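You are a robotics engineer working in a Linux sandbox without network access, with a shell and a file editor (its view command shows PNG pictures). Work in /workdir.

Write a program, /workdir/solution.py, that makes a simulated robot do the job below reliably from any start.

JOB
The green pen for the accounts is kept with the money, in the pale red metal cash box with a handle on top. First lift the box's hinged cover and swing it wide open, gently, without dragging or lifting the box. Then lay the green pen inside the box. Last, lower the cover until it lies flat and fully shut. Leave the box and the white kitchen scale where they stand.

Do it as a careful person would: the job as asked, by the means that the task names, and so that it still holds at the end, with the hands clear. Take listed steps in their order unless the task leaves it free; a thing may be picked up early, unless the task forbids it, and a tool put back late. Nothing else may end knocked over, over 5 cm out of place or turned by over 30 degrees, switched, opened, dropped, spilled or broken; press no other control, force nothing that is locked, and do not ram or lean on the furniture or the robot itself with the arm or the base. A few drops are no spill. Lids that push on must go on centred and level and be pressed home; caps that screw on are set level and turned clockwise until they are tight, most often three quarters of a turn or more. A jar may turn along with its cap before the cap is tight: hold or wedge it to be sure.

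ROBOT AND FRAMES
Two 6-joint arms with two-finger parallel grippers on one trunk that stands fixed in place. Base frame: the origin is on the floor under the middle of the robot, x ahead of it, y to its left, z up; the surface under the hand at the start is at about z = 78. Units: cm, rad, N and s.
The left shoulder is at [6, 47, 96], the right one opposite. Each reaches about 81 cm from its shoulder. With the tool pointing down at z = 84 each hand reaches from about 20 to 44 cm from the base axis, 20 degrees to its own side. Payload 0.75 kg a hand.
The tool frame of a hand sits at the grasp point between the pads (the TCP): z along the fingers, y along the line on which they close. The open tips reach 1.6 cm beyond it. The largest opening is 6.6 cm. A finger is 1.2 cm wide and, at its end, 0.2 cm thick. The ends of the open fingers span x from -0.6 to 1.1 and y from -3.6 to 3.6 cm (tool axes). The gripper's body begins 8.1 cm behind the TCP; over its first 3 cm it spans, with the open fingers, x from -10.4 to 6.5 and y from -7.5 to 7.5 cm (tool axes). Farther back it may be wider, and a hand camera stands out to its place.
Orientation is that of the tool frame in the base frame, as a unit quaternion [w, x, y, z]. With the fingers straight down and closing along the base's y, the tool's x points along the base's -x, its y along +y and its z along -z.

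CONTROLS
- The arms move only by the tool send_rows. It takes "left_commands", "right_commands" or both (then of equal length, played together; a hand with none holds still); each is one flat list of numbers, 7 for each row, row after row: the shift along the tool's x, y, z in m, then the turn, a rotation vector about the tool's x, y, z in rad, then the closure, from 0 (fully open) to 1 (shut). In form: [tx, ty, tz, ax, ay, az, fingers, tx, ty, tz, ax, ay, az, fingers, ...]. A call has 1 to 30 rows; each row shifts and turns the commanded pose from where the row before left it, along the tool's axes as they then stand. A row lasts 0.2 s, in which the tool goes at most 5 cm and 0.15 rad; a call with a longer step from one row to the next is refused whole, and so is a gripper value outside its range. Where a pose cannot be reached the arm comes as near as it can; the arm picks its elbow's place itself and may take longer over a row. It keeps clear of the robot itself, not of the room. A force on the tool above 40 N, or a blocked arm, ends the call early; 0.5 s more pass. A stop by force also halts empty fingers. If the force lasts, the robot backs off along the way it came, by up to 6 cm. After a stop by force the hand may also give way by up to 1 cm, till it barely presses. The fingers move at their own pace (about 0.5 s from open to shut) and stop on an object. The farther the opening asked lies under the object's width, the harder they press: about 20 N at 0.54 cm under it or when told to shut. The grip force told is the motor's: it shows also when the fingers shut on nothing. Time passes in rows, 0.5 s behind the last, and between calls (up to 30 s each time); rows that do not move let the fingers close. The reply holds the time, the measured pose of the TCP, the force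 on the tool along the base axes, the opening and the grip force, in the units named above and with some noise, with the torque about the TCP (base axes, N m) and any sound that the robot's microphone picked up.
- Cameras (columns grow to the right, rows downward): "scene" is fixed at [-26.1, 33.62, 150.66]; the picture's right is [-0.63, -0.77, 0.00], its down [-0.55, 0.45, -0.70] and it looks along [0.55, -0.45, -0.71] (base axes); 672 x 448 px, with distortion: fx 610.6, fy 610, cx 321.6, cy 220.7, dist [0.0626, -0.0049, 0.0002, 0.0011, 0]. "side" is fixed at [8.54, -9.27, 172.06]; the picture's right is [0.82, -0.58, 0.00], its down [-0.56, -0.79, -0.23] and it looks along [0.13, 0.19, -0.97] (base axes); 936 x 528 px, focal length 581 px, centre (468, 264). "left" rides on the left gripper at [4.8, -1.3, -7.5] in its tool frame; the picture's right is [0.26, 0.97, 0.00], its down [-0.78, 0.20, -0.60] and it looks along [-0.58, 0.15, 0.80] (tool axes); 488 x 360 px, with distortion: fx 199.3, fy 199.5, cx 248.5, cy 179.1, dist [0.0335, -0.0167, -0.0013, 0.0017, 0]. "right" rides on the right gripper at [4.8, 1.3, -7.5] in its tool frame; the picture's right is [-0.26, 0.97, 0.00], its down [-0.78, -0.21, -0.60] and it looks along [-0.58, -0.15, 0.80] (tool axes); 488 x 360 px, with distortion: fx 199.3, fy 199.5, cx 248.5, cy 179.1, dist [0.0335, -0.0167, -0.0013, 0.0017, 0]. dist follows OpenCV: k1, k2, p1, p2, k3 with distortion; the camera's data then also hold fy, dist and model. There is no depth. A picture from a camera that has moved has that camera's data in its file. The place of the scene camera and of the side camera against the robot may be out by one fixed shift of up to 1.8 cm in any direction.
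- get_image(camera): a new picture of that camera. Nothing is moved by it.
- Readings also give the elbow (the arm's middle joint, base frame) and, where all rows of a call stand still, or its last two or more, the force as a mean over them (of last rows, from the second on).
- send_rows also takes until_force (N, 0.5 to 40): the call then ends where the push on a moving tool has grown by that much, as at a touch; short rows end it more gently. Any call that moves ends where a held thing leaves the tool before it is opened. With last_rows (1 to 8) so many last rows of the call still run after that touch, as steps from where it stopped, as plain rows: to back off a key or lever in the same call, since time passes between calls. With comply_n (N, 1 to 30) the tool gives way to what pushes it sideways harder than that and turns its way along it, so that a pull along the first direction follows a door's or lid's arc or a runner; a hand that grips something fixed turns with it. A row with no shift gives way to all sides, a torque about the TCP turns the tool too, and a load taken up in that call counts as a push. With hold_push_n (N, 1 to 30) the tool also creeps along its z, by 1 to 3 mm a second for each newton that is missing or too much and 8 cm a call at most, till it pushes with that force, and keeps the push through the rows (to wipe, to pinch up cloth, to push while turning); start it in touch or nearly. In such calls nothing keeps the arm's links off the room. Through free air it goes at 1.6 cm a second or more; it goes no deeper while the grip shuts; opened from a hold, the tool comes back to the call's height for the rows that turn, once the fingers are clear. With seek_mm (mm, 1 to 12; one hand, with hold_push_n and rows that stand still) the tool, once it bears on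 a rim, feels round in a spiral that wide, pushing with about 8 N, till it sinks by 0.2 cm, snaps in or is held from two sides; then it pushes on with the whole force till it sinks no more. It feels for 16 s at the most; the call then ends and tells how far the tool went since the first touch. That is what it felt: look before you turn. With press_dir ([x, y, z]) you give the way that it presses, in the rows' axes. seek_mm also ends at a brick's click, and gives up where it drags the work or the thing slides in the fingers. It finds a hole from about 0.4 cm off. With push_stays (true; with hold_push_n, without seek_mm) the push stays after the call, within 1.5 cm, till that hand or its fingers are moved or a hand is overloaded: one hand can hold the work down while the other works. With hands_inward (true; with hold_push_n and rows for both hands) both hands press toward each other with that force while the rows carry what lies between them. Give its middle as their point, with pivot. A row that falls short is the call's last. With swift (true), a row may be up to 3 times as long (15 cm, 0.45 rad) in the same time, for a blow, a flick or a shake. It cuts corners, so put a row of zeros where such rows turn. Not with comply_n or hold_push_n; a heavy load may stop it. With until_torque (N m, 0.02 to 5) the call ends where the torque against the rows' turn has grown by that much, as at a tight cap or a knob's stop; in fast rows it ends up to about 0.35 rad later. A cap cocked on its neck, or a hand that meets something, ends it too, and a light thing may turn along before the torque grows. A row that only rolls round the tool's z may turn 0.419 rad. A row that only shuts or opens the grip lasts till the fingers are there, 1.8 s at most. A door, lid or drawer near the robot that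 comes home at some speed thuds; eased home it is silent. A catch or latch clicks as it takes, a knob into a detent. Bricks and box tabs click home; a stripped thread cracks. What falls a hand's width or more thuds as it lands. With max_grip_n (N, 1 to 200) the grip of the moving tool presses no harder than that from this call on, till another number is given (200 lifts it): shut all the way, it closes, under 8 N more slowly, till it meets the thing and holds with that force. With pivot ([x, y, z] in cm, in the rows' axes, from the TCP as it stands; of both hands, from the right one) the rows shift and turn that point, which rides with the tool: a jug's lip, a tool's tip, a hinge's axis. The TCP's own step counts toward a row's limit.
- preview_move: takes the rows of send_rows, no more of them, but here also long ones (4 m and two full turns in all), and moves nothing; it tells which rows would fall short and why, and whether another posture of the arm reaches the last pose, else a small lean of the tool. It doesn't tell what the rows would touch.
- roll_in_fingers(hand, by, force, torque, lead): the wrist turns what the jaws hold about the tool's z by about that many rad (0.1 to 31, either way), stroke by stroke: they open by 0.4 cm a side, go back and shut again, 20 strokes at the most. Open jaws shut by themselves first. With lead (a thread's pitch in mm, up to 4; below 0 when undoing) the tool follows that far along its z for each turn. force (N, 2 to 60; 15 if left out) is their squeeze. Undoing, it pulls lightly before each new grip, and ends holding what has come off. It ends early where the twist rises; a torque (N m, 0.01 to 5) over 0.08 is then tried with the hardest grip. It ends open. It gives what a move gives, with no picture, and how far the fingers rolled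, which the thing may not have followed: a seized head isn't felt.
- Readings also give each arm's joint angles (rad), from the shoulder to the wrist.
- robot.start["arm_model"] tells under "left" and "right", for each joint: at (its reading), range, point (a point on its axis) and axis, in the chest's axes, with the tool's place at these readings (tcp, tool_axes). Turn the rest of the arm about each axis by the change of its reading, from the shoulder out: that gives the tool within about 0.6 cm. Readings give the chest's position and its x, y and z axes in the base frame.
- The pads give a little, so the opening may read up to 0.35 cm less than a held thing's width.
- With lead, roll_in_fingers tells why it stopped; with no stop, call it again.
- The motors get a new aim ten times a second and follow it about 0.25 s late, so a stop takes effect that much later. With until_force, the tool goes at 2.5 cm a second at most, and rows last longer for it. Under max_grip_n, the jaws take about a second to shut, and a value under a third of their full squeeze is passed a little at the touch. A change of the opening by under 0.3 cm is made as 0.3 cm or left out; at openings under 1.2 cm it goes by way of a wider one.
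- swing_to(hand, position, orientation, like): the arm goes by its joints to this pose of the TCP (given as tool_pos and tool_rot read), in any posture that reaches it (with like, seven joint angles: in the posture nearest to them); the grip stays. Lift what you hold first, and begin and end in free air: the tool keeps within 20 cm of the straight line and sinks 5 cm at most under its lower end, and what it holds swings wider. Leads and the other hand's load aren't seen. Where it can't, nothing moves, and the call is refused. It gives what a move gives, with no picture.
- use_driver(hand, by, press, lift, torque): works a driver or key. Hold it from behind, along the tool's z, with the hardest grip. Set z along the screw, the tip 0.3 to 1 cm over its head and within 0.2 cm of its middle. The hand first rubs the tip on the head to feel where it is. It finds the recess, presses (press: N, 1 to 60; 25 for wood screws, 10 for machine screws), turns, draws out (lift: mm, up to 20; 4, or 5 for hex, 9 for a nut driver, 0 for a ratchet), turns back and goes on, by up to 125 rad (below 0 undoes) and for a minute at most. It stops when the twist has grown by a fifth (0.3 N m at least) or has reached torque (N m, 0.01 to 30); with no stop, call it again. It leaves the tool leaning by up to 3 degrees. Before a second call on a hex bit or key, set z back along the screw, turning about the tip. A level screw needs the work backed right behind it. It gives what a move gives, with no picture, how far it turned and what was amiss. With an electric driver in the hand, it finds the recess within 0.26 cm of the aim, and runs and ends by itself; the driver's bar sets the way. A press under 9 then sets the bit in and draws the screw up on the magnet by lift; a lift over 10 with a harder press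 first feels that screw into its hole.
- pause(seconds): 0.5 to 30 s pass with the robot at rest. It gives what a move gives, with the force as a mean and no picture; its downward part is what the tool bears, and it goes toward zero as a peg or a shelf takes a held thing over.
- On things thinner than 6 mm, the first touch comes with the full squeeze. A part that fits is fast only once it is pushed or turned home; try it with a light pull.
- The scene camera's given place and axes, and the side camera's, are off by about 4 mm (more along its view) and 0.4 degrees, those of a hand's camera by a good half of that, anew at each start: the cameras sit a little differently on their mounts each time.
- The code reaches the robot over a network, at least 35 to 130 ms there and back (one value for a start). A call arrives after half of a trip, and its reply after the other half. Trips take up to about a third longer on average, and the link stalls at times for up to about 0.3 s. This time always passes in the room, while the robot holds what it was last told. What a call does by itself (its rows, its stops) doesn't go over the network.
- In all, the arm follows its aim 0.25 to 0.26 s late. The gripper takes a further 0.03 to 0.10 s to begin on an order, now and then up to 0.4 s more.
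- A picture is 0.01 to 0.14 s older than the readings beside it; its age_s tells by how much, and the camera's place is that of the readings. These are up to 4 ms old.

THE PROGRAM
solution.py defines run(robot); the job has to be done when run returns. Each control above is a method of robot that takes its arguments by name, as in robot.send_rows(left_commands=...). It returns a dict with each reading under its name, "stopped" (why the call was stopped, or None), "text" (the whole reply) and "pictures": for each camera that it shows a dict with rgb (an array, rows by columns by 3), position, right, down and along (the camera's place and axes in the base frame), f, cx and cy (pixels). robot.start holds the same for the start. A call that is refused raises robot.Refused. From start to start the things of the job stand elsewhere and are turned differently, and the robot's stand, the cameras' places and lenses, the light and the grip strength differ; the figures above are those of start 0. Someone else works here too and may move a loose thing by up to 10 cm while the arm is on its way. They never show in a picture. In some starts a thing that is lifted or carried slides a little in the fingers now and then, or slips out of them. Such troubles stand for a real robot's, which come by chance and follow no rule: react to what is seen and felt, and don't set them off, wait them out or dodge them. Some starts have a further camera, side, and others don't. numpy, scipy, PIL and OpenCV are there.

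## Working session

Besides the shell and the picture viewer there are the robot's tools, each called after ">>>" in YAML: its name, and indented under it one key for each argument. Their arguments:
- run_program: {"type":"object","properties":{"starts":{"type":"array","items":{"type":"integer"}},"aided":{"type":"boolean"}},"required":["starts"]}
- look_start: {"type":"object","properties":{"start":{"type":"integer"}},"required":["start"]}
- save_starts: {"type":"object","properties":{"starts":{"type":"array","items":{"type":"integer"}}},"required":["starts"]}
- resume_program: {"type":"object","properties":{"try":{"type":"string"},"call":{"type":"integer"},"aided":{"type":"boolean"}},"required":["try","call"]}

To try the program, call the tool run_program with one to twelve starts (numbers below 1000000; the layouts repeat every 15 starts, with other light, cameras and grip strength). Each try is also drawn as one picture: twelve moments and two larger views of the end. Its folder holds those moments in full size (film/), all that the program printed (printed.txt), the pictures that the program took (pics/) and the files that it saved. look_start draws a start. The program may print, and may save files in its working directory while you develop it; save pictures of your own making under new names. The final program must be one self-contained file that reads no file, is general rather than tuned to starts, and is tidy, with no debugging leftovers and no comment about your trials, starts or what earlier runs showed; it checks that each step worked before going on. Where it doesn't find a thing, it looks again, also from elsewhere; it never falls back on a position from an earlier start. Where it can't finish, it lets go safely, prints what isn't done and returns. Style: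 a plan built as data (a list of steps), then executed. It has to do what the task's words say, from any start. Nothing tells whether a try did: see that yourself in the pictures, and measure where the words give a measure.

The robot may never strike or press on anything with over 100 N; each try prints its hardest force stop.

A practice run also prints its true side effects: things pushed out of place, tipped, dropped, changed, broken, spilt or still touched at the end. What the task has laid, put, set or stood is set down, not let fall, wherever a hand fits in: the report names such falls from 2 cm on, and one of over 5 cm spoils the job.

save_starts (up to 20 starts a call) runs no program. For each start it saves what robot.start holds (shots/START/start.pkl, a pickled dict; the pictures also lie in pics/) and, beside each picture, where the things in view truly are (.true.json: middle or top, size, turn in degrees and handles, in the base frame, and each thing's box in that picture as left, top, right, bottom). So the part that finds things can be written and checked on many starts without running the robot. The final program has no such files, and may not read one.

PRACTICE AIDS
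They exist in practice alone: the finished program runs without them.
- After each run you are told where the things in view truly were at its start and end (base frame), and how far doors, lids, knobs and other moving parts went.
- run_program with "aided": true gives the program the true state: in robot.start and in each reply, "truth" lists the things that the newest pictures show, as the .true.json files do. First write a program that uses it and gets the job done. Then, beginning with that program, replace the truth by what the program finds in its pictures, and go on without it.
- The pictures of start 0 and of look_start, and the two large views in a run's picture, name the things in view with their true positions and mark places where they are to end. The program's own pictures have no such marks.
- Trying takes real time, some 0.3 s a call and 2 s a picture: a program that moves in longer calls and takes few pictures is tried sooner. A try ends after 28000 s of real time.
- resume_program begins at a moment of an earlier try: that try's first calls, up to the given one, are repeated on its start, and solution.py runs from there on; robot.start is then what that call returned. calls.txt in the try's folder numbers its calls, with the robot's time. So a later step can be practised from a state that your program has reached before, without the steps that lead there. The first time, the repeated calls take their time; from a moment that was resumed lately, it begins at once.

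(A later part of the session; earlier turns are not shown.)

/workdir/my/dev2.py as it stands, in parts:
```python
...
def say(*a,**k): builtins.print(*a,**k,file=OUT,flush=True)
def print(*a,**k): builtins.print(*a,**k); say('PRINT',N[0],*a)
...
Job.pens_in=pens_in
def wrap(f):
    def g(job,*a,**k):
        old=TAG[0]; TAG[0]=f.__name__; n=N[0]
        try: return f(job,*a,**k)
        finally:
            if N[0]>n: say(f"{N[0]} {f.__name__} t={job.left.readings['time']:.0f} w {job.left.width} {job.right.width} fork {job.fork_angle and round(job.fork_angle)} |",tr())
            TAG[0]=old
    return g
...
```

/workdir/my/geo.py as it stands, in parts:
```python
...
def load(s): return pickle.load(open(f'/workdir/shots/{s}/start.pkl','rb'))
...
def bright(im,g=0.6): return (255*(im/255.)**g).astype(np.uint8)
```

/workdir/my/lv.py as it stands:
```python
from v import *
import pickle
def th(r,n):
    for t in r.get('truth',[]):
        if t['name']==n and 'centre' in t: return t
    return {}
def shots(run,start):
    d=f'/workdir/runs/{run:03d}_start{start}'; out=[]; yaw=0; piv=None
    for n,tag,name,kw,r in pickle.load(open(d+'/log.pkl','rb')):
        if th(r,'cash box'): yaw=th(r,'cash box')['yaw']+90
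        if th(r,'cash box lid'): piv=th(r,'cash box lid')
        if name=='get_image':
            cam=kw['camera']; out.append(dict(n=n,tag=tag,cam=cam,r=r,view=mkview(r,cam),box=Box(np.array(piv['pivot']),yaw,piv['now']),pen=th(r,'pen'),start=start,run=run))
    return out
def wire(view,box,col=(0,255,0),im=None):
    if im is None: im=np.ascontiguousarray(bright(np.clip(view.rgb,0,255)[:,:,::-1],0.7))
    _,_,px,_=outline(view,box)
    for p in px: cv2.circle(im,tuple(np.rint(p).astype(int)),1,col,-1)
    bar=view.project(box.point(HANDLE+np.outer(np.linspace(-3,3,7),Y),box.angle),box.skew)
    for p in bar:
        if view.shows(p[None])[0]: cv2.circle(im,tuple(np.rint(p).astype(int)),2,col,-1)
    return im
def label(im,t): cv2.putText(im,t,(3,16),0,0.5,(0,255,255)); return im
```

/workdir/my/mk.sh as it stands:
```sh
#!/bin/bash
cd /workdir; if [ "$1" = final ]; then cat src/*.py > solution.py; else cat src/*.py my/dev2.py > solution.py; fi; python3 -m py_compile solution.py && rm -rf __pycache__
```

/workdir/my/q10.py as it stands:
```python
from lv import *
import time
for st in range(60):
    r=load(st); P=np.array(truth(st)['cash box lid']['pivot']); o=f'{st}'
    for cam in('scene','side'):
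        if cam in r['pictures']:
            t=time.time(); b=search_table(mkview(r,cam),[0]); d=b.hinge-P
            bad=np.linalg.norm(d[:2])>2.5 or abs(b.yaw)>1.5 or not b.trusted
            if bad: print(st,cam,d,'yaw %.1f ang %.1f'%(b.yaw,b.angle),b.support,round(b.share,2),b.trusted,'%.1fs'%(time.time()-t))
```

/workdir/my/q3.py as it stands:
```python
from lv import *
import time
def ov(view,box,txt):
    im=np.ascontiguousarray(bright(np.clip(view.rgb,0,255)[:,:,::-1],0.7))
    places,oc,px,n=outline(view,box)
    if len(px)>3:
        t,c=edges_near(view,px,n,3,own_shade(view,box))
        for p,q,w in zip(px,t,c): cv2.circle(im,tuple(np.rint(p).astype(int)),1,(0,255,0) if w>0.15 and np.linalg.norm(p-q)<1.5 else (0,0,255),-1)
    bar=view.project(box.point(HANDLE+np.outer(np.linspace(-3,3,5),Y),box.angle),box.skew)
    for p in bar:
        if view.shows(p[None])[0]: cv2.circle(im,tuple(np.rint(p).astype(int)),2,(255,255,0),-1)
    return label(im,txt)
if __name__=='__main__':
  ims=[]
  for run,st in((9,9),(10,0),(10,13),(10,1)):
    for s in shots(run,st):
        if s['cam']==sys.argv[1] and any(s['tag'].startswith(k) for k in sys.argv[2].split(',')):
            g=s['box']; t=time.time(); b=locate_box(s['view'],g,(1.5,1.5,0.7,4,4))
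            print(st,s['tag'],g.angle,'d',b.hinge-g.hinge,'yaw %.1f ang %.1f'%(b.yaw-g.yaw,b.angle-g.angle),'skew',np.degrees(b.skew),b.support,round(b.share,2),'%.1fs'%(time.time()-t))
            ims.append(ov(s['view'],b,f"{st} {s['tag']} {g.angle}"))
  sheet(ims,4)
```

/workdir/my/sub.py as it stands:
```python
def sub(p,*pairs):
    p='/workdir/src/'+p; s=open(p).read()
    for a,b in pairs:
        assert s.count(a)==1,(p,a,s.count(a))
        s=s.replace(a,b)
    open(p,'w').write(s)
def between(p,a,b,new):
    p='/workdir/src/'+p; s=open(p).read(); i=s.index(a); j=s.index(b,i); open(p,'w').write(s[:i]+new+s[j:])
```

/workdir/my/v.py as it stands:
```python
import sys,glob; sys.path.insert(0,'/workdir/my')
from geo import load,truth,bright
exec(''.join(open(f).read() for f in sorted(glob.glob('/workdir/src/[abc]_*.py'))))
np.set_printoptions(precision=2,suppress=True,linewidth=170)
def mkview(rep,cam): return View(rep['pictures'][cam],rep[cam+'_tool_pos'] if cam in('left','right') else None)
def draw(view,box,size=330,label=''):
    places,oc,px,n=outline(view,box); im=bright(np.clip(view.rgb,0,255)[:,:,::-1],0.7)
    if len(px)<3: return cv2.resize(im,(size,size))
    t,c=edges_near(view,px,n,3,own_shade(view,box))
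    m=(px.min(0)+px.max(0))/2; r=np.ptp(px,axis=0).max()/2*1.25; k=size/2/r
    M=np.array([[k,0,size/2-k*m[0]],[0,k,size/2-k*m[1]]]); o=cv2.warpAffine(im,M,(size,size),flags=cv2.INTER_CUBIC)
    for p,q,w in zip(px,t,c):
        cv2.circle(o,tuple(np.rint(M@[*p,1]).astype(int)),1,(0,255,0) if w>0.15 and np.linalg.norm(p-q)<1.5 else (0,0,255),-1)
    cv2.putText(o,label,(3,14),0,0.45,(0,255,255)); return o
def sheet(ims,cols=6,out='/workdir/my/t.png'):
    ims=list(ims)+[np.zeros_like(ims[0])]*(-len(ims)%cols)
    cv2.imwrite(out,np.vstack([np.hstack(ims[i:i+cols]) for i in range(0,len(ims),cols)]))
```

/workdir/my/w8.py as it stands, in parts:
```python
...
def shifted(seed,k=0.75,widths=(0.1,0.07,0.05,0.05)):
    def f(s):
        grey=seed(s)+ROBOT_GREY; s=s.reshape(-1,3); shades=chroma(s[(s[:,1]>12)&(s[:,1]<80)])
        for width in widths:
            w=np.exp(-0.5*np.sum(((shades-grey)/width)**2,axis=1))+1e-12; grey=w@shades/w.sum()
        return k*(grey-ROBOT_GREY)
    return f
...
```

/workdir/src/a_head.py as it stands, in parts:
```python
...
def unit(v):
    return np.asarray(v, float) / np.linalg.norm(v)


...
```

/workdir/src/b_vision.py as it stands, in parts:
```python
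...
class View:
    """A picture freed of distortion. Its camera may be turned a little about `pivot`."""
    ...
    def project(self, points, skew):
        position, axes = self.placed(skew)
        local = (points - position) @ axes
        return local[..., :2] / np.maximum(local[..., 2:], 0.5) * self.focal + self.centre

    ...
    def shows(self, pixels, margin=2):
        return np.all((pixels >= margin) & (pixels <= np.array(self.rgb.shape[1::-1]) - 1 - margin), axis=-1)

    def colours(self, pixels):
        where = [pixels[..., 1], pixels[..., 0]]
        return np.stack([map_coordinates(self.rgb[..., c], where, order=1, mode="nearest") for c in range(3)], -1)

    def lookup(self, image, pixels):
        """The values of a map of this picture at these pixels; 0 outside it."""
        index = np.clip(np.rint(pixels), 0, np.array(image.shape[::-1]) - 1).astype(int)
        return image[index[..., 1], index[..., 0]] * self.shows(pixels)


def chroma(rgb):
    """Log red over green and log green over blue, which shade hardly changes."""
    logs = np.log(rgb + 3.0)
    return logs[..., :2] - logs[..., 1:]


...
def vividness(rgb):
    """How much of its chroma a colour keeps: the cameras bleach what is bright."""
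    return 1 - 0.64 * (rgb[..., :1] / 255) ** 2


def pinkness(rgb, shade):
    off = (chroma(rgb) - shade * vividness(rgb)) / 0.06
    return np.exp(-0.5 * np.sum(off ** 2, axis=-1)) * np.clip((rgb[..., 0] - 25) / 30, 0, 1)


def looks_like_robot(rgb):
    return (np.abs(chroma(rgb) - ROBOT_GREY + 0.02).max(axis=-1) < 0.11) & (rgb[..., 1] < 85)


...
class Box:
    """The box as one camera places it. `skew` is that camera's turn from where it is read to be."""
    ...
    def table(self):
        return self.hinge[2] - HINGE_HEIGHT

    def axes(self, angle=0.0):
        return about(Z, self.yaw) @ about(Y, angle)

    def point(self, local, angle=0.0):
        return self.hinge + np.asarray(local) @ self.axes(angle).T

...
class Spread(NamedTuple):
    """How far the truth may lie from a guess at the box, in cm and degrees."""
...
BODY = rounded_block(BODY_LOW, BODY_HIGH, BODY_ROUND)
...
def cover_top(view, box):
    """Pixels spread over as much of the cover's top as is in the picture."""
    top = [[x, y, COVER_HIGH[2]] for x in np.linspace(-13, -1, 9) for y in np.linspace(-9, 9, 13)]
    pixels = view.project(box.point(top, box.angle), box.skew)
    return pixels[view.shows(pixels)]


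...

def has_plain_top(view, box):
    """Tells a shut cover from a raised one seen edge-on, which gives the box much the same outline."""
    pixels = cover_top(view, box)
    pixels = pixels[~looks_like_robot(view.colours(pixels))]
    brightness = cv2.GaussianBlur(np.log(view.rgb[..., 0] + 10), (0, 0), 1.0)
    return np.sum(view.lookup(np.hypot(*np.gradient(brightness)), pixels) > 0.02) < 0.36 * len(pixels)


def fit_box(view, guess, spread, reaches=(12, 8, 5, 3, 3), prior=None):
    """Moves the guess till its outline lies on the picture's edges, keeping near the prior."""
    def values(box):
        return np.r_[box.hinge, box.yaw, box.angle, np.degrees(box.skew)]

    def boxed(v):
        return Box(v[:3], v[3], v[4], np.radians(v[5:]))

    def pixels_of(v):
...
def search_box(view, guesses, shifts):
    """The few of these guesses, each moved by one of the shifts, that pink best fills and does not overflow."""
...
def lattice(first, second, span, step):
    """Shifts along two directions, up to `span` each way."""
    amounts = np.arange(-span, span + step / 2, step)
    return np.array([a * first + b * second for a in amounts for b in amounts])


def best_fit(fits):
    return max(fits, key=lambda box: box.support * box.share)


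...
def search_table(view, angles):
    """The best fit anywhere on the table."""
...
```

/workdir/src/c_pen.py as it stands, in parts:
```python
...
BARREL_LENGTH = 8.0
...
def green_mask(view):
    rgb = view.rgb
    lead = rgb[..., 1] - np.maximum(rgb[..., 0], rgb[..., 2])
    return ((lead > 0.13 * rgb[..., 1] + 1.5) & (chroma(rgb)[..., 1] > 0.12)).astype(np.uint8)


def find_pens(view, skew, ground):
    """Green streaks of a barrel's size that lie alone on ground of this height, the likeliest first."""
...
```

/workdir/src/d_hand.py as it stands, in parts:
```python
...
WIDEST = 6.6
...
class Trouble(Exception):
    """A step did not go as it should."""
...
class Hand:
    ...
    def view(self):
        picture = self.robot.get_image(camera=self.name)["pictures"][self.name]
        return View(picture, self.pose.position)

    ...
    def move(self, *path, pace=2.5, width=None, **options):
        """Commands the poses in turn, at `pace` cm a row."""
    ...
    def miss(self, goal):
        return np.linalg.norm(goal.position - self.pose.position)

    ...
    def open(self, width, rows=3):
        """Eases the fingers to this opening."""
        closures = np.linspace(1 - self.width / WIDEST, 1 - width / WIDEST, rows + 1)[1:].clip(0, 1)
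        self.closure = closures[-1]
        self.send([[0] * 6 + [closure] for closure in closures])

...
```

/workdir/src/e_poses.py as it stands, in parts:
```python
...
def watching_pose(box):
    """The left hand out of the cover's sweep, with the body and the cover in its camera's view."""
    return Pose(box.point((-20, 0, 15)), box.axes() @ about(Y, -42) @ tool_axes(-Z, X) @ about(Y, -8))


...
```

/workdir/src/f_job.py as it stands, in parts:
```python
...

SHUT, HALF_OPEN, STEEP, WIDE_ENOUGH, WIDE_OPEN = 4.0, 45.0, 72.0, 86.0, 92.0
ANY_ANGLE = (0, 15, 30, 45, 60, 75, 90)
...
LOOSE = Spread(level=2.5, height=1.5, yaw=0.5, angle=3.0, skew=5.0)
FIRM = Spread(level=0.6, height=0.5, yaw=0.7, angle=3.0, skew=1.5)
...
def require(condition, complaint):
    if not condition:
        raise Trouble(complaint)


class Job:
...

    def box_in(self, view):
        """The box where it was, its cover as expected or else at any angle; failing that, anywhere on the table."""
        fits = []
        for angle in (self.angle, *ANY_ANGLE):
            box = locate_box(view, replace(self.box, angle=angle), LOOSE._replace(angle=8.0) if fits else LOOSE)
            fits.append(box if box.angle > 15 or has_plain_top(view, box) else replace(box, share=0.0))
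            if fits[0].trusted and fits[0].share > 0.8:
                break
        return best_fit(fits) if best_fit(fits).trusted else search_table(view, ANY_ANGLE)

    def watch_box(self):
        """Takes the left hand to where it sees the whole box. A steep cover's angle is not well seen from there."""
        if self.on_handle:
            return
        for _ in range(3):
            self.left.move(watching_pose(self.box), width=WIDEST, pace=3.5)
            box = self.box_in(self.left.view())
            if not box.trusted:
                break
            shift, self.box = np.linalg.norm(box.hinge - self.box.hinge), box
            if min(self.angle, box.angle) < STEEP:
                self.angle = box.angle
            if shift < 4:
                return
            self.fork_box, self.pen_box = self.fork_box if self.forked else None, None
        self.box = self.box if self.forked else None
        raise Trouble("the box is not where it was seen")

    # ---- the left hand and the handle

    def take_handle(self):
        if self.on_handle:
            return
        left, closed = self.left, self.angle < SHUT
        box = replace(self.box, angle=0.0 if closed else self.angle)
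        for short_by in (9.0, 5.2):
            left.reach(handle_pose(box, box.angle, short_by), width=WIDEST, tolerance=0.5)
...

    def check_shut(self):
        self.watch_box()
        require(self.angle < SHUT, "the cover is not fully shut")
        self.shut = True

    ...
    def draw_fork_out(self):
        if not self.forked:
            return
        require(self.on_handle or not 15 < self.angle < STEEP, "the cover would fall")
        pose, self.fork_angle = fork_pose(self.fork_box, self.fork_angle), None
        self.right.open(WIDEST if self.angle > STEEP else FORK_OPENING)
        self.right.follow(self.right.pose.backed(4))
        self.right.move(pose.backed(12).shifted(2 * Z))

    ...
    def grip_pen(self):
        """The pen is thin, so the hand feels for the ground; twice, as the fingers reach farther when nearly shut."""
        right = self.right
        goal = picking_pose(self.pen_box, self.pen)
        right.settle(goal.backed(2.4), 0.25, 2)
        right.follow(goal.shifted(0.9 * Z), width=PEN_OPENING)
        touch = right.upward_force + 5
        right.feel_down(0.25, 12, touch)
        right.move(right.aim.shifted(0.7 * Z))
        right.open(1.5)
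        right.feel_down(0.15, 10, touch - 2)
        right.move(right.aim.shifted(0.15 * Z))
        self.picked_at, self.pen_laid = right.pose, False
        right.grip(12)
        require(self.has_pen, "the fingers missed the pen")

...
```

View /workdir/my/t.png

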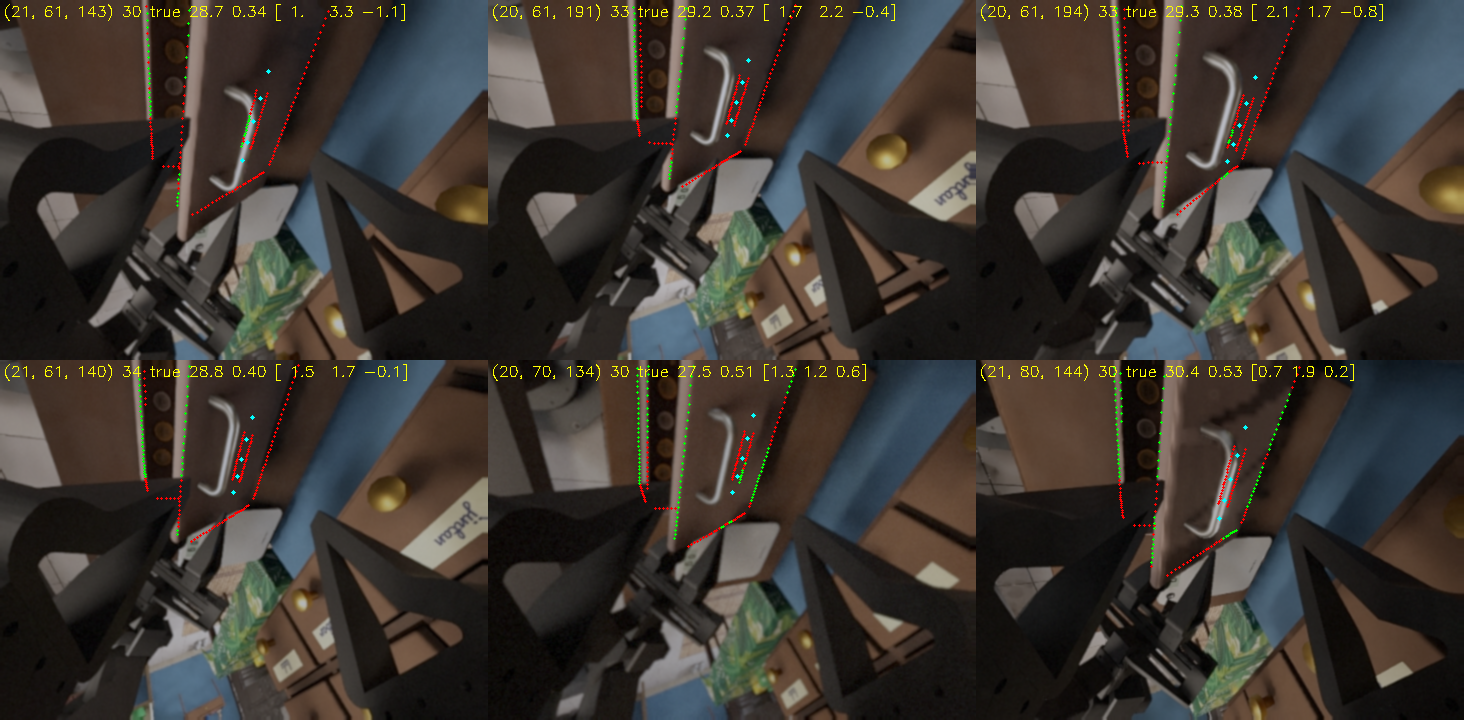

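```bash
cd /workdir/my && cp ../src/b_vision.py b_inner.py && cp src_bak1/a_head.py src_bak1/b_vision.py ../src/ && sed -i 's/^np.set_printoptions/import os\nfor _p in os.environ.get("PATCH","").split(): exec(open(f"\/workdir\/my\/p_{_p}.py").read())\nnp.set_printoptions/' v.py && cat > p_dark.py <<'E'
def pinkness(rgb, shade):
    off = (chroma(rgb) - shade * vividness(rgb)) / 0.06
    return np.exp(-0.5 * np.sum(off ** 2, axis=-1)) * np.clip((rgb[..., 0] - 15) / 20, 0, 1)
E
cat > p_cost.py <<'E'
def locate_box(view, guess, spread, angles=()):
    def merit(box):
        off=np.r_[box.hinge-guess.hinge,box.yaw-guess.yaw,box.angle-guess.angle,np.degrees(box.skew-guess.skew)]/np.repeat(spread,[2,1,1,1,3])
        return box.support*box.share-float(os.environ.get('K',1))*np.sum(off**2)
    sight = unit(guess.point(np.mean(BODY, axis=0)) - view.position)
    across = unit(np.cross(sight, view.axes[:, 1]))
    guesses = [replace(guess, angle=angle) for angle in {guess.angle, *angles}]
    seeds = search_box(view, guesses, lattice(across, np.cross(sight, across), 2.5 * spread.level, spread.level / 4))
    box = max((fit_box(view, seed, spread, prior=guess) for seed in [*guesses, *seeds]),key=merit)
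    for _ in range(2):
        box = max([box, fit_box(view, box, spread, (24, 16, 12, 8, 5, 3, 3), guess)],key=merit)
    return box
E
grep -c ROOM_TINT ../src/b_vision.py
python3 - <<'E'
from v import *
for cam in('left','right','scene','side'):
    m=[load(s)['pictures'][cam]['rgb'][...,1].mean() for s in range(60) if cam in load(s)['pictures']]
    print(cam,np.percentile(m,[0,5,25,50,75,95,100]))
import pickle,collections
D=pickle.load(open('D.pkl','rb')); G=collections.defaultdict(list)
for d in D:
    if d['tag']=='take_handle' and d['angle']>15 and d['src']>=18:
        G[d['start']].append(d['small'][...,1].mean())
print({k:round(float(np.mean(v))) for k,v in G.items()})
E
export OMP_NUM_THREADS=1 OPENBLAS_NUM_THREADS=1; export TAGS=hand_cover_over,take_handle,swing_cover_down,fork_cover; PATCH=dark python3 w13.py dark 1 plain dim;  PATCH="dark cost" python3 w13.py darkcost 1 plain dim
```

```text
2
left [49.99 53.61 57.08 59.92 63.62 69.73 74.44]
right [44.91 54.85 58.22 61.97 65.7  70.86 85.66]
scene [50.17 53.68 58.1  61.34 64.77 70.3  74.34]
side [45.13 53.88 58.54 61.05 64.58 71.84 78.  ]
{62: 52, 63: 52, 66: 52, 71: 47, 83: 49, 88: 53, 61: 53, 64: 51, 67: 56, 69: 46, 70: 45, 72: 57, 74: 48, 75: 57, 76: 41, 78: 48, 80: 38}
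plain
fork_cover       right 1 n 30 bad 0 share 0.80/0.65 ang -0.1 sd 1.04 worst +2.3 (20, 72, 34) handle sd [1.41 1.43 0.51] hinge sd [1.51 1.42 0.59]
fork_cover       right 2 n 28 bad 0 share 0.91/0.79 ang +0.3 sd 0.38 worst +1.7 (21, 67, 121) handle sd [1.42 1.67 0.43] hinge sd [1.42 1.69 0.43]
hand_cover_over  left  1 n 15 bad 0 share 0.87/0.67 ang -0.3 sd 1.23 worst +2.7 (20, 74, 45) handle sd [1.88 1.24 0.82] hinge sd [1.83 1.25 0.84]
swing_cover_down left  1 n 31 bad 0 share 0.92/0.78 ang -0.9 sd 1.31 worst -5.3 (20, 72, 133) handle sd [0.7  0.84 0.57] hinge sd [0.74 0.8  0.67]
take_handle      left  0 n 30 bad 0 share 0.97/0.89 ang -0.0 sd 0.07 worst -0.2 (20, 61, 53) handle sd [0.57 0.64 0.32] hinge sd [0.57 0.61 0.32]
take_handle      left  1 n 28 bad 0 share 0.86/0.71 ang -0.7 sd 0.95 worst -3.0 (20, 72, 139) handle sd [0.42 0.81 0.51] hinge sd [0.41 0.73 0.54]
dim
fork_cover       right 1 n 30 bad 3 share 0.77/0.57 ang -0.5 sd 2.05 worst -7.9 (20, 61, 32) handle sd [1.57 1.56 0.66] hinge sd [1.55 1.54 0.62]
fork_cover       right 2 n 28 bad 0 share 0.90/0.81 ang -0.0 sd 0.34 worst -0.9 (20, 70, 120) handle sd [1.43 1.65 0.42] hinge sd [1.42 1.66 0.42]
hand_cover_over  left  1 n 15 bad 1 share 0.85/0.58 ang +0.1 sd 1.46 worst -2.8 (20, 72, 46) handle sd [1.34 1.07 0.64] hinge sd [1.24 1.05 0.7 ]
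swing_cover_down left  1 n 31 bad 0 share 0.92/0.78 ang -1.1 sd 2.51 worst -12.8 (21, 80, 138) handle sd [0.81 0.8  0.57] hinge sd [0.81 0.76 0.66]
take_handle      left  0 n 30 bad 0 share 0.98/0.88 ang -0.0 sd 0.07 worst -0.2 (20, 61, 53) handle sd [0.57 0.63 0.32] hinge sd [0.57 0.61 0.32]
take_handle      left  1 n 28 bad 2 share 0.78/0.48 ang -0.4 sd 2.07 worst +8.8 (21, 61, 140) handle sd [0.77 0.85 0.67] hinge sd [0.58 0.77 0.75]
plain
fork_cover       right 1 n 30 bad 0 share 0.80/0.65 ang -0.1 sd 1.05 worst +2.3 (20, 72, 34) handle sd [1.41 1.43 0.51] hinge sd [1.51 1.42 0.59]
fork_cover       right 2 n 28 bad 0 share 0.91/0.79 ang +0.3 sd 0.38 worst +1.7 (21, 67, 121) handle sd [1.42 1.67 0.43] hinge sd [1.42 1.69 0.43]
hand_cover_over  left  1 n 15 bad 0 share 0.87/0.67 ang -0.3 sd 1.22 worst +2.7 (20, 74, 45) handle sd [1.88 1.24 0.82] hinge sd [1.83 1.25 0.84]
swing_cover_down left  1 n 31 bad 0 share 0.92/0.78 ang -1.0 sd 1.24 worst -5.3 (20, 72, 133) handle sd [0.7  0.87 0.58] hinge sd [0.72 0.81 0.68]
take_handle      left  0 n 30 bad 0 share 0.97/0.89 ang -0.0 sd 0.07 worst -0.2 (20, 61, 53) handle sd [0.57 0.64 0.32] hinge sd [0.57 0.61 0.32]
take_handle      left  1 n 28 bad 0 share 0.86/0.71 ang -0.7 sd 0.94 worst -3.0 (20, 72, 139) handle sd [0.42 0.81 0.51] hinge sd [0.42 0.73 0.54]
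dim
fork_cover       right 1 n 30 bad 3 share 0.77/0.57 ang -0.2 sd 1.15 worst +2.8 (21, 76, 36) handle sd [1.49 1.44 0.52] hinge sd [1.57 1.42 0.59]
fork_cover       right 2 n 28 bad 0 share 0.90/0.81 ang +0.0 sd 0.34 worst -0.9 (20, 70, 120) handle sd [1.43 1.65 0.42] hinge sd [1.42 1.66 0.42]
hand_cover_over  left  1 n 15 bad 1 share 0.85/0.58 ang +0.1 sd 1.46 worst -2.8 (20, 72, 46) handle sd [1.34 1.07 0.64] hinge sd [1.24 1.05 0.7 ]
swing_cover_down left  1 n 31 bad 0 share 0.92/0.78 ang -1.1 sd 2.51 worst -12.8 (21, 80, 138) handle sd [0.81 0.8  0.57] hinge sd [0.81 0.76 0.66]
take_handle      left  0 n 30 bad 0 share 0.98/0.88 ang -0.0 sd 0.07 worst -0.2 (20, 61, 53) handle sd [0.57 0.64 0.32] hinge sd [0.57 0.61 0.32]
take_handle      left  1 n 28 bad 2 share 0.78/0.42 ang -0.5 sd 1.73 worst +6.9 (21, 61, 140) handle sd [0.69 0.96 0.64] hinge sd [0.55 0.88 0.71]
```

```bash
cd /workdir/my && python3 - <<'E'
from sub import *
sub('b_vision.py',("(rgb[..., 0] - 25) / 30","(rgb[..., 0] - 15) / 20"))
E
cat > w15.py <<'E'
from v import *
import pickle,collections
A=[a for a in pickle.load(open('all.pkl','rb')) if a['fit'] and a['run']>=18 and a['cam']=='left' and a['tag'] in('watch_box','hand_cover_over','check_shut','swing_cover_down')]
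def frac(view, box):
    pixels = cover_top(view, box)
    pixels = pixels[~looks_like_robot(view.colours(pixels))]
    brightness = cv2.GaussianBlur(np.log(view.rgb[..., 0] + 10), (0, 0), 1.0)
    return np.mean(view.lookup(np.hypot(*np.gradient(brightness)), pixels) > 0.02)
G=collections.defaultdict(list)
for a in A:
    v=View(a['pic'],a['pivot']); t=a['box']['angle']; g=replace(Box(**a['guess']),angle=t)
    b=locate_box(v,g,Spread(2.5,1.5,.5,3,5) if a['n']<10 else Spread(.6,.5,.7,3,1.5))
    o=[frac(v,replace(b,angle=0))]
    if t<10:
        w=locate_box(v,replace(b,angle=30),Spread(.6,.5,.7,3,1.5)); w2=locate_box(v,replace(b,angle=30),Spread(2.5,1.5,.5,3,5))
        o+=[w.angle,w.share,frac(v,replace(w,angle=0)),w2.angle,w2.share,frac(v,replace(w2,angle=0))]
    G[int(t>10)+int(t>60)].append(o)
for k in G: print(k,np.percentile(G[k],[0,5,25,50,75,95,100],axis=0).T)
E
python3 w15.py
```

```text
0 [[ 0.07  0.1   0.14  0.16  0.2   0.23  0.24]
 [ 3.38  4.56 29.68 29.73 29.77 39.09 41.64]
 [ 0.53  0.58  0.6   0.62  0.64  0.97  0.98]
 [ 0.14  0.14  0.19  0.21  0.23  0.26  0.33]
 [17.07 17.79 29.94 29.97 30.47 35.24 37.26]
 [ 0.56  0.58  0.61  0.63  0.72  0.88  0.9 ]
 [ 0.08  0.14  0.18  0.21  0.24  0.34  0.36]]
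1 [[0.54 0.62 0.67 0.73 0.77 0.82 0.83]]
2 [[0.6  0.62 0.66 0.71 0.75 0.78 0.82]]
```

```bash
cd /workdir/my && cat lg.py; grep -n -E "pens|grip_pen|close_in|PRINT|!!" ../runs/021_start72/out.txt | cut -c1-230; echo; grep -n -E "pens|grip_pen|close_in|PRINT|!!" ../runs/021_start78/out.txt | cut -c1-230; python3 lg.py 21 72 72 93
```

```text
import pickle,sys,glob,numpy as np
np.set_printoptions(precision=2,suppress=True,linewidth=200)
d=glob.glob(f'/workdir/runs/{int(sys.argv[1]):03d}_start{sys.argv[2]}')[0]
L=pickle.load(open(d+'/log.pkl','rb'))
def th(r,n):
    for t in r.get('truth',[]):
        if t['name']==n and 'centre' in t: return t
    return {}
h=sys.argv[5] if len(sys.argv)>5 else 'right'
for n,tag,name,kw,r in L:
    if int(sys.argv[3])<=n<=int(sys.argv[4]):
        b=th(r,'cash box'); print(n,tag,name[:4],r.get('time'),r[h+'_tool_pos'],r[h+'_wrist_force'],r[h+'_gripper_width'],'lid',th(r,'cash box lid').get('now'),b.get('centre',[])[:2],b.get('yaw'),th(r,'pen').get('centre') if h=='right' else '')
23:   68 pens [] ([28.2, -41.3, 78.5], 84.0)
25:   70 pens [(array([ 28.6 , -40.83,  78.22]), 82, 6.1, 0.6)] ([28.2, -41.3, 78.5], 84.0)
27:   72 pens [(array([ 26.58, -41.74,  78.22]), 84, 7.9, 0.7)] ([28.2, -41.3, 78.5], 84.0)
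28:   74 pens [(array([ 26.81, -41.32,  78.22]), 85, 8.0, 0.85)] ([28.2, -41.3, 78.5], 84.0)
29:   76 pens [(array([ 26.9 , -41.32,  78.22]), 85, 8.0, 0.79)] ([28.2, -41.3, 78.5], 84.0)
30:76 close_in_on_pen t=99 w 6.56 3.55 fork None | lid 92.6 box [46.8, -11.2] 0 pen ([28.2, -41.3, 78.5], 84.0, 0)
31:!! 91 grip_pen ['stopped in row 1 (right hand): the force on the tool passed its limit at 47 N (the readings are from after the stop); the commanded pose is now the measured one']
32:91 grip_pen t=112 w 6.56 0.0 fork None | lid 92.6 box [46.8, -11.2] 0 pen ([30.7, -35.2, 78.5], 84.0, 0)
34:PRINT 91 Trouble in the step 'lay the green pen in the box': the right arm was stopped: stopped in row 1 (right hand): the force on the tool passed its limit at 47 N (the readings are from after the stop); the commanded pose is
41:   103 pens [] ([30.7, -35.2, 78.5], 84.0)
43:   105 pens [(array([ 31.04, -35.7 ,  78.19]), 82, 8.0, 0.79)] ([30.7, -35.2, 78.5], 84.0)
45:   107 pens [(array([ 29.65, -35.64,  78.19]), 84, 7.9, 0.73)] ([30.7, -35.2, 78.5], 84.0)
46:   109 pens [(array([ 29.75, -35.07,  78.19]), 85, 8.1, 0.68)] ([30.7, -35.2, 78.5], 84.0)
47:   111 pens [(array([ 29.8 , -35.07,  78.19]), 85, 8.0, 0.66)] ([30.7, -35.2, 78.5], 84.0)
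48:111 close_in_on_pen t=136 w 6.56 3.55 fork None | lid 92.6 box [46.8, -11.2] 0 pen ([30.7, -35.2, 78.5], 84.0, 0)
49:125 grip_pen t=149 w 6.56 1.14 fork None | lid 92.6 box [46.8, -11.2] 0 pen ([31.1, -35.3, 78.5], 81.0, 1)
54:   142 pens [(array([ 40.15, -11.32,  78.82]), 83, 8.3, 0.79)] ([39.8, -12.2, 79.1], 84.0)
74:PRINT 211 Done: the green pen is in the box and the cover is shut.

23:   70 pens [] ([37.8, -23.5, 78.5], -124.0)
25:   72 pens [(array([ 38.26, -23.24,  79.33]), 56, 7.7, -0.62)] ([37.8, -23.5, 78.5], -124.0)
27:   75 pens [(array([ 38.39, -23.58,  79.33]), 55, 7.9, -0.92)] ([37.8, -23.5, 78.5], -124.0)
28:   77 pens [(array([ 38.14, -23.83,  79.33]), 55, 7.8, -0.91)] ([37.8, -23.5, 78.5], -124.0)
29:77 close_in_on_pen t=99 w 6.6 3.6 fork None | lid 92.5 box [57.0, 0.2] 0 pen ([37.8, -23.5, 78.5], -124.0, 0)
30:94 grip_pen t=116 w 6.6 0.08 fork None | lid 92.5 box [57.0, 0.2] 0 pen ([42.8, -23.6, 78.4], -124.0, 54)
32:PRINT 94 Trouble in the step 'lay the green pen in the box': the fingers missed the pen
39:   106 pens [] ([42.8, -23.6, 78.4], -124.0)
41:   108 pens [(array([ 43.24, -23.16,  79.31]), 57, 7.8, -0.86)] ([42.8, -23.6, 78.4], -124.0)
43:   111 pens [(array([ 43.47, -23.72,  79.31]), 56, 7.9, -0.86)] ([42.8, -23.6, 78.4], -124.0)
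44:   113 pens [(array([ 43.18, -23.9 ,  79.31]), 55, 7.8, -0.74)] ([42.8, -23.6, 78.4], -124.0)
45:113 close_in_on_pen t=143 w 6.6 3.62 fork None | lid 92.5 box [57.0, 0.2] 0 pen ([42.8, -23.6, 78.4], -124.0, 54)
46:131 grip_pen t=160 w 6.6 0.92 fork None | lid 92.5 box [57.0, 0.2] 0 pen ([43.1, -23.6, 78.4], -123.0, 36)
51:   149 pens [(array([49.37, -0.06, 79.99]), 89, 7.9, -0.95)] ([49.1, -0.5, 79.0], -90.0)
71:PRINT 217 Done: the green pen is in the box and the cover is shut.
72 close_in_on_pen get_ 96.5 [27.61, -46.38, 90.22] [1.3, -0.5, 7.4] 3.55 lid 92.6 [] None [28.2, -41.3, 78.5]
73 close_in_on_pen send 97.8 [26.2, -45.66, 84.55] [2.6, -2.1, 8.6] 3.55 lid 92.6 [] None [28.2, -41.3, 78.5]
74 close_in_on_pen get_ 97.8 [26.2, -45.66, 84.55] [2.6, -2.1, 8.6] 3.55 lid 92.6 [] None [28.2, -41.3, 78.5]
75 close_in_on_pen send 98.6 [26.08, -45.1, 84.2] [-6.8, -0.5, 5.0] 3.55 lid 92.6 [] None [28.2, -41.3, 78.5]
76 close_in_on_pen get_ 98.6 [26.08, -45.1, 84.2] [-6.8, -0.5, 5.0] 3.55 lid 92.6 [] None [28.2, -41.3, 78.5]
77 grip_pen send 99.9 [26.93, -44.68, 81.93] [2.3, -1.9, 7.6] 3.55 lid 92.6 [] None [30.7, -35.2, 78.5]
78 grip_pen send 100.6 [26.47, -44.41, 81.63] [2.7, -1.9, 7.3] 3.55 lid 92.6 [] None [30.7, -35.2, 78.5]
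79 grip_pen send 101.6 [26.6, -43.87, 80.27] [2.4, -2.3, 8.1] 2.75 lid 92.6 [39.7, -11.2] -90.0 [30.7, -35.2, 78.5]
80 grip_pen send 102.4 [26.65, -43.8, 79.96] [-0.4, -0.3, 7.8] 2.75 lid 92.6 [39.7, -11.2] -90.0 [30.7, -35.2, 78.5]
81 grip_pen send 103.1 [26.67, -43.81, 79.81] [1.9, -1.2, 7.7] 2.75 lid 92.6 [39.7, -11.2] -90.0 [30.7, -35.2, 78.5]
82 grip_pen send 103.9 [26.72, -43.8, 79.51] [2.7, -1.7, 13.5] 2.78 lid 92.6 [39.7, -11.2] -90.0 [30.7, -35.2, 78.5]
83 grip_pen send 104.7 [26.36, -43.83, 79.57] [11.2, 0.1, -11.4] 2.75 lid 92.6 [39.7, -11.2] -90.0 [30.7, -35.2, 78.5]
84 grip_pen send 106.0 [26.22, -43.83, 79.65] [10.2, -0.9, -7.0] 1.46 lid 92.6 [39.7, -11.2] -90.0 [30.7, -35.2, 78.5]
85 grip_pen send 106.8 [26.27, -43.83, 79.65] [8.6, -2.3, -2.6] 1.46 lid 92.6 [39.7, -11.2] -90.0 [30.7, -35.2, 78.5]
86 grip_pen send 107.5 [26.42, -43.84, 79.66] [6.8, -1.0, 2.0] 1.46 lid 92.6 [39.7, -11.2] -90.0 [30.7, -35.2, 78.5]
87 grip_pen send 108.3 [26.51, -43.85, 79.66] [4.3, -2.1, 5.8] 1.46 lid 92.6 [39.7, -11.2] -90.0 [30.7, -35.2, 78.5]
88 grip_pen send 109.1 [26.58, -43.85, 79.54] [3.5, -1.3, 7.3] 1.46 lid 92.6 [39.7, -11.2] -90.0 [30.7, -35.2, 78.5]
89 grip_pen send 109.8 [26.62, -43.85, 79.49] [-1.0, -5.7, 16.9] 1.5 lid 92.6 [39.7, -11.2] -90.0 [30.7, -35.2, 78.5]
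90 grip_pen send 110.6 [26.63, -43.86, 79.46] [2.0, -2.6, 7.9] 1.47 lid 92.6 [39.7, -11.2] -90.0 [30.7, -35.2, 78.5]
91 grip_pen send 111.9 [26.02, -43.82, 79.45] [-1.6, -1.2, 2.1] 0.0 lid 92.6 [39.7, -11.2] -90.0 [30.7, -35.2, 78.5]
92 rest_right send 113.1 [26.28, -43.89, 79.46] [5.9, -3.0, 2.7] 2.18 lid 92.6 [39.7, -11.2] -90.0 [30.7, -35.2, 78.5]
93 raise_right send 115.7 [25.65, -43.75, 88.37] [1.6, -1.3, -11.5] 2.24 lid 92.6 [] None [30.7, -35.2, 78.5]
```

```bash
cd /workdir/my && cat > w16.py <<'E'
from q3 import *
A=[a for a in pickle.load(open('all.pkl','rb')) if a['cam']=='right' and (a['tag'] in('grip','lift','pennear') or (a['run'],a['start'],a['n'])==(21,72,76))]
ims=[]
for a in A[:6]+A[-3:]:
    v=View(a['pic'],a['pivot']); im=np.ascontiguousarray(bright(np.clip(v.rgb,0,255)[:,:,::-1],0.7))
    c,_=cv2.findContours(green_mask(v),cv2.RETR_EXTERNAL,cv2.CHAIN_APPROX_NONE); cv2.drawContours(im,c,-1,(255,0,255),1)
    ims.append(label(im,f"{a['run']}:{a['start']}:{a['n']} {a['tag']} z{a['pivot'][2]} w{a['width']}"))
sheet(ims,3)
E
python3 w16.py
```

```text
(no output)
```

View /workdir/my/t.png

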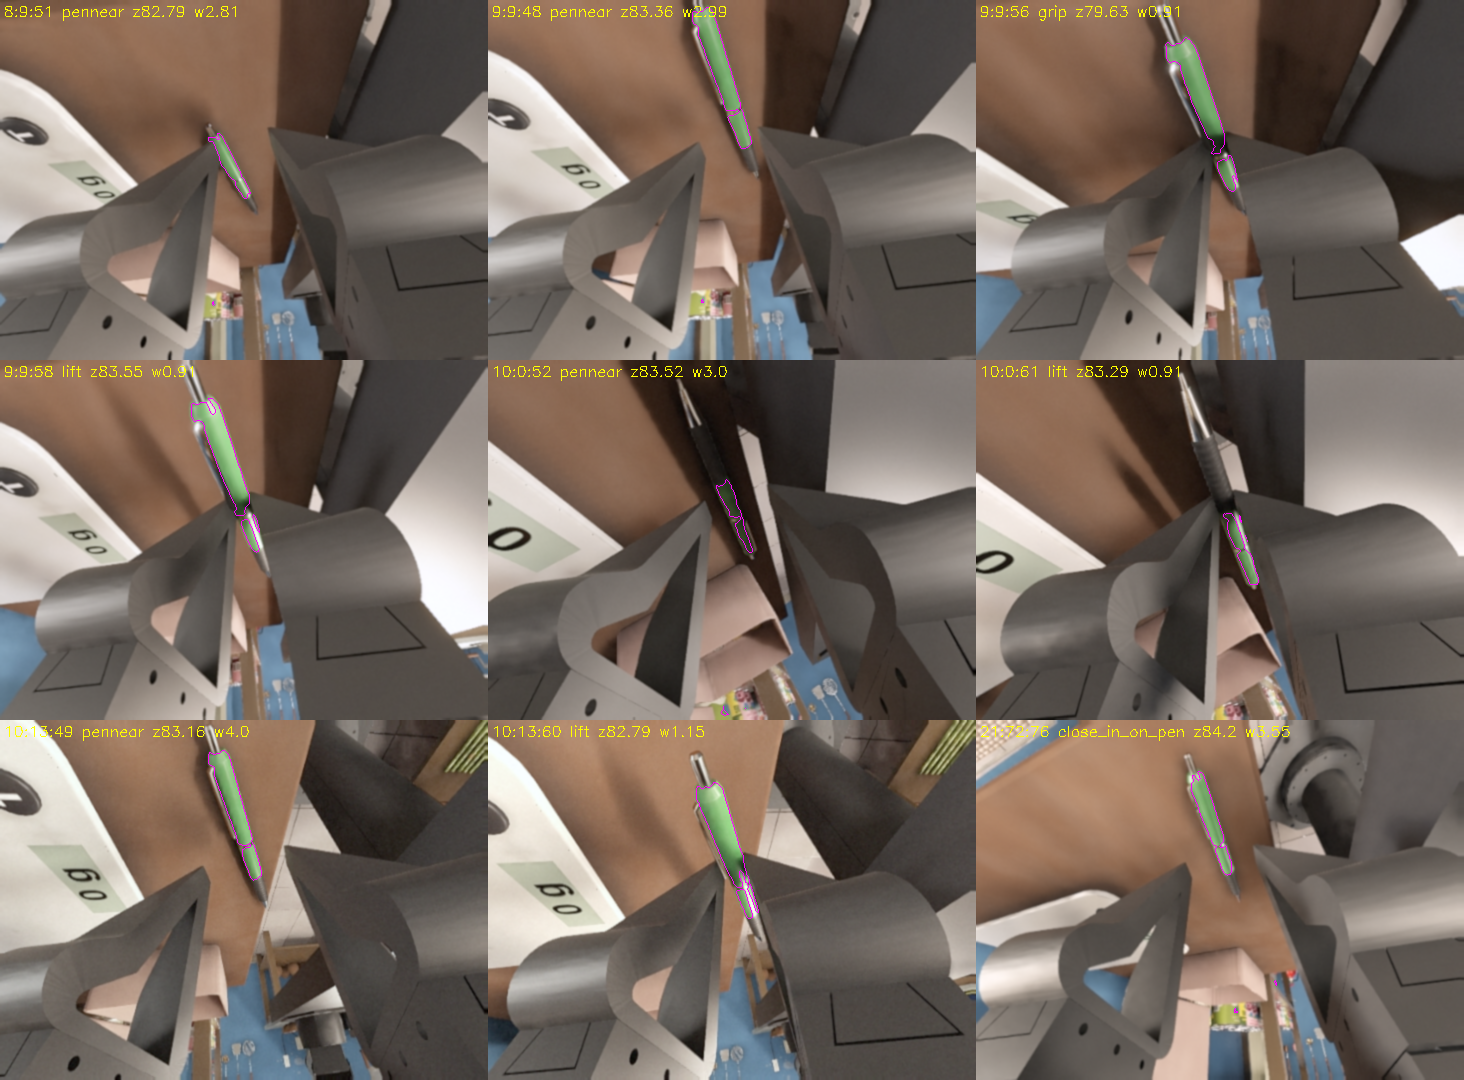

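```bash
cd /workdir/my && python3 - <<'E'
from sub import *
between('b_vision.py','def has_plain_top','def fit_box','''def looks_shut(view, box):
    """A raised cover seen edge-on gives much the same outline as a shut one, but no plain top."""
    pixels = cover_top(view, replace(box, angle=0.0))
    pixels = pixels[~looks_like_robot(view.colours(pixels))]
    brightness = cv2.GaussianBlur(np.log(view.rgb[..., 0] + 10), (0, 0), 1.0)
    return np.sum(view.lookup(np.hypot(*np.gradient(brightness)), pixels) > 0.02) < 0.42 * len(pixels)


''')
between('f_job.py','    def box_in','    # ---- the left hand and the handle','''    def box_in(self, view):
        """The box as expected; else near there with its cover at any angle; else anywhere on the table."""
        unsure = LOOSE._replace(angle=8.0)
        fits = []
        for angle, spread in [(self.angle, FIRM), (self.angle, LOOSE), *((angle, unsure) for angle in ANY_ANGLE)]:
            box = locate_box(view, replace(self.box, angle=angle), spread)
            fits.append(box if looks_shut(view, box) == (box.angle < AJAR) else replace(box, share=0.0))
            if len(fits) <= 2 and fits[-1].trusted and fits[-1].share > 0.78:
                return box
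        return best_fit(fits) if best_fit(fits).trusted else search_table(view, ANY_ANGLE)

    def watch_box(self):
        """Takes the left hand to where it sees the whole box. A steep cover's angle is not well seen from there."""
        if self.on_handle:
            return
        farther = np.zeros(3)
        for _ in range(4):
            self.left.move(watching_pose(self.box).shifted(farther), width=WIDEST, pace=3.5)
            box = self.box_in(self.left.view())
            if not box.trusted:
                farther += (-1.5, 1.5, 1.5)
                continue
            shift, self.box = np.linalg.norm(box.hinge - self.box.hinge), box
            if min(self.angle, box.angle) < STEEP:
                self.angle = box.angle
            if shift < 4:
                return
            self.fork_box, self.pen_box = self.fork_box if self.forked else None, None
        self.box = self.box if self.forked else None
        raise Trouble("the box is not where it was seen")

''')
sub('f_job.py',("SHUT, HALF_OPEN, STEEP, WIDE_ENOUGH, WIDE_OPEN = 4.0, 45.0,","SHUT, AJAR, HALF_OPEN, STEEP, WIDE_ENOUGH, WIDE_OPEN = 4.0, 15.0, 45.0,"),
("not 15 < self.angle < STEEP","not AJAR < self.angle < STEEP"),
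('''        right.move(right.aim.shifted(0.7 * Z))
''','''        right.move(right.aim.shifted(0.7 * Z))
        require(still_lies_there(right.view(), self.pen_box.skew, self.pen), "the pen has been moved")
'''))
s=open('/workdir/src/c_pen.py').read()
s+='''

def still_lies_there(view, skew, pen):
    barrel = pen.centre + np.outer(np.linspace(-0.5, 0.5, 15) * BARREL_LENGTH, pen.way)
    near_green = cv2.dilate(green_mask(view), np.ones((21, 21), np.uint8))
    return view.lookup(near_green, view.project(barrel, skew)).mean() > 0.5
'''
open('/workdir/src/c_pen.py','w').write(s)
s=open('dev2.py').read()
s=s.replace("def wrap(f):","""_still=still_lies_there
def still_lies_there(view,skew,pen):
    barrel = pen.centre + np.outer(np.linspace(-0.5, 0.5, 15) * BARREL_LENGTH, pen.way)
    say(f"   {N[0]} still",view.lookup(cv2.dilate(green_mask(view), np.ones((21, 21), np.uint8)), view.project(barrel, skew)))
    return _still(view,skew,pen)
def wrap(f):""")
open('dev2.py','w').write(s)
E
./mk.sh; cat > w17.py <<'E'
# pens: new code against the truth on all recorded right-hand pictures, with added casts
from v import *
import pickle
A=[a for a in pickle.load(open('all.pkl','rb')) if a['run']>=18 and a['tag'] in('close_in_on_pen','find_pen','lay_pen') and a['cam']=='right' and a['pen']]
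for name,g in dict(plain=(1,1,1),cold=(0.8,1,1.12),warm=(1.15,1,0.88),dim=(0.65,)*3,green=(0.85,1,0.85)).items():
    o=[];miss=[]
    for a in A:
        pic=dict(a['pic']); pic['rgb']=np.clip(pic['rgb']*np.array(g),0,255).astype(np.uint8); v=View(pic,a['pivot'])
        c=np.array(a['pen']['centre']); ps=find_pens(v,np.zeros(3),c[2]-0.5); ps=[p for p in ps if 16<p.centre[0]<62 and -60<p.centre[1]<25]
        if ps and np.linalg.norm(ps[0].middle-c)<3.5: o.append((ps[0].length,abs(ps[0].tipward)))
        elif v.shows(v.project(c[None],np.zeros(3)))[0]: miss.append((a['run'],a['start'],a['n'],a['tag'][:4],len(ps)))
    print(name,len(A),len(o),np.percentile(o,[0,5,50,100],axis=0).T.round(2).tolist(),miss)
E
python3 w17.py
```

```text
plain 125 122 [[4.91, 6.76, 7.88, 9.05], [0.18, 0.28, 0.79, 0.95]] [(18, 71, 81, 'clos', 0), (18, 71, 92, 'find', 0), (20, 61, 119, 'find', 1)]
cold 125 122 [[4.9, 6.74, 7.87, 9.05], [0.16, 0.27, 0.79, 0.97]] [(18, 71, 81, 'clos', 0), (18, 71, 92, 'find', 0), (20, 61, 119, 'find', 1)]
warm 125 122 [[4.9, 6.73, 7.87, 9.05], [0.16, 0.27, 0.78, 0.96]] [(18, 71, 81, 'clos', 0), (18, 71, 92, 'find', 0), (20, 61, 119, 'find', 1)]
dim 125 121 [[4.88, 6.69, 7.85, 9.05], [0.2, 0.3, 0.79, 0.95]] [(18, 71, 81, 'clos', 0), (18, 71, 92, 'find', 0), (20, 61, 119, 'find', 1), (21, 61, 74, 'find', 1)]
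green 125 122 [[4.9, 6.72, 7.86, 9.05], [0.17, 0.27, 0.79, 0.96]] [(18, 71, 81, 'clos', 0), (18, 71, 92, 'find', 0), (20, 61, 119, 'find', 1)]
```

```bash
cd /workdir/my && export OMP_NUM_THREADS=1 OPENBLAS_NUM_THREADS=1; time python3 q10.py
```

```text
0 scene [ 2.44 -0.72 -0.15] yaw 0.7 ang -0.5 140 0.97 True 1.2s
12 scene [0.43 0.77 0.  ] yaw 5.1 ang 0.1 86 0.42 False 0.9s
22 scene [-3.03 -0.59 -0.04] yaw 0.3 ang -0.2 107 0.95 True 0.7s
50 scene [-2.02 -3.35 -0.03] yaw 0.2 ang 0.1 142 0.97 True 0.7s
real	1m40.001s
user	1m39.280s
sys	0m1.101s
```

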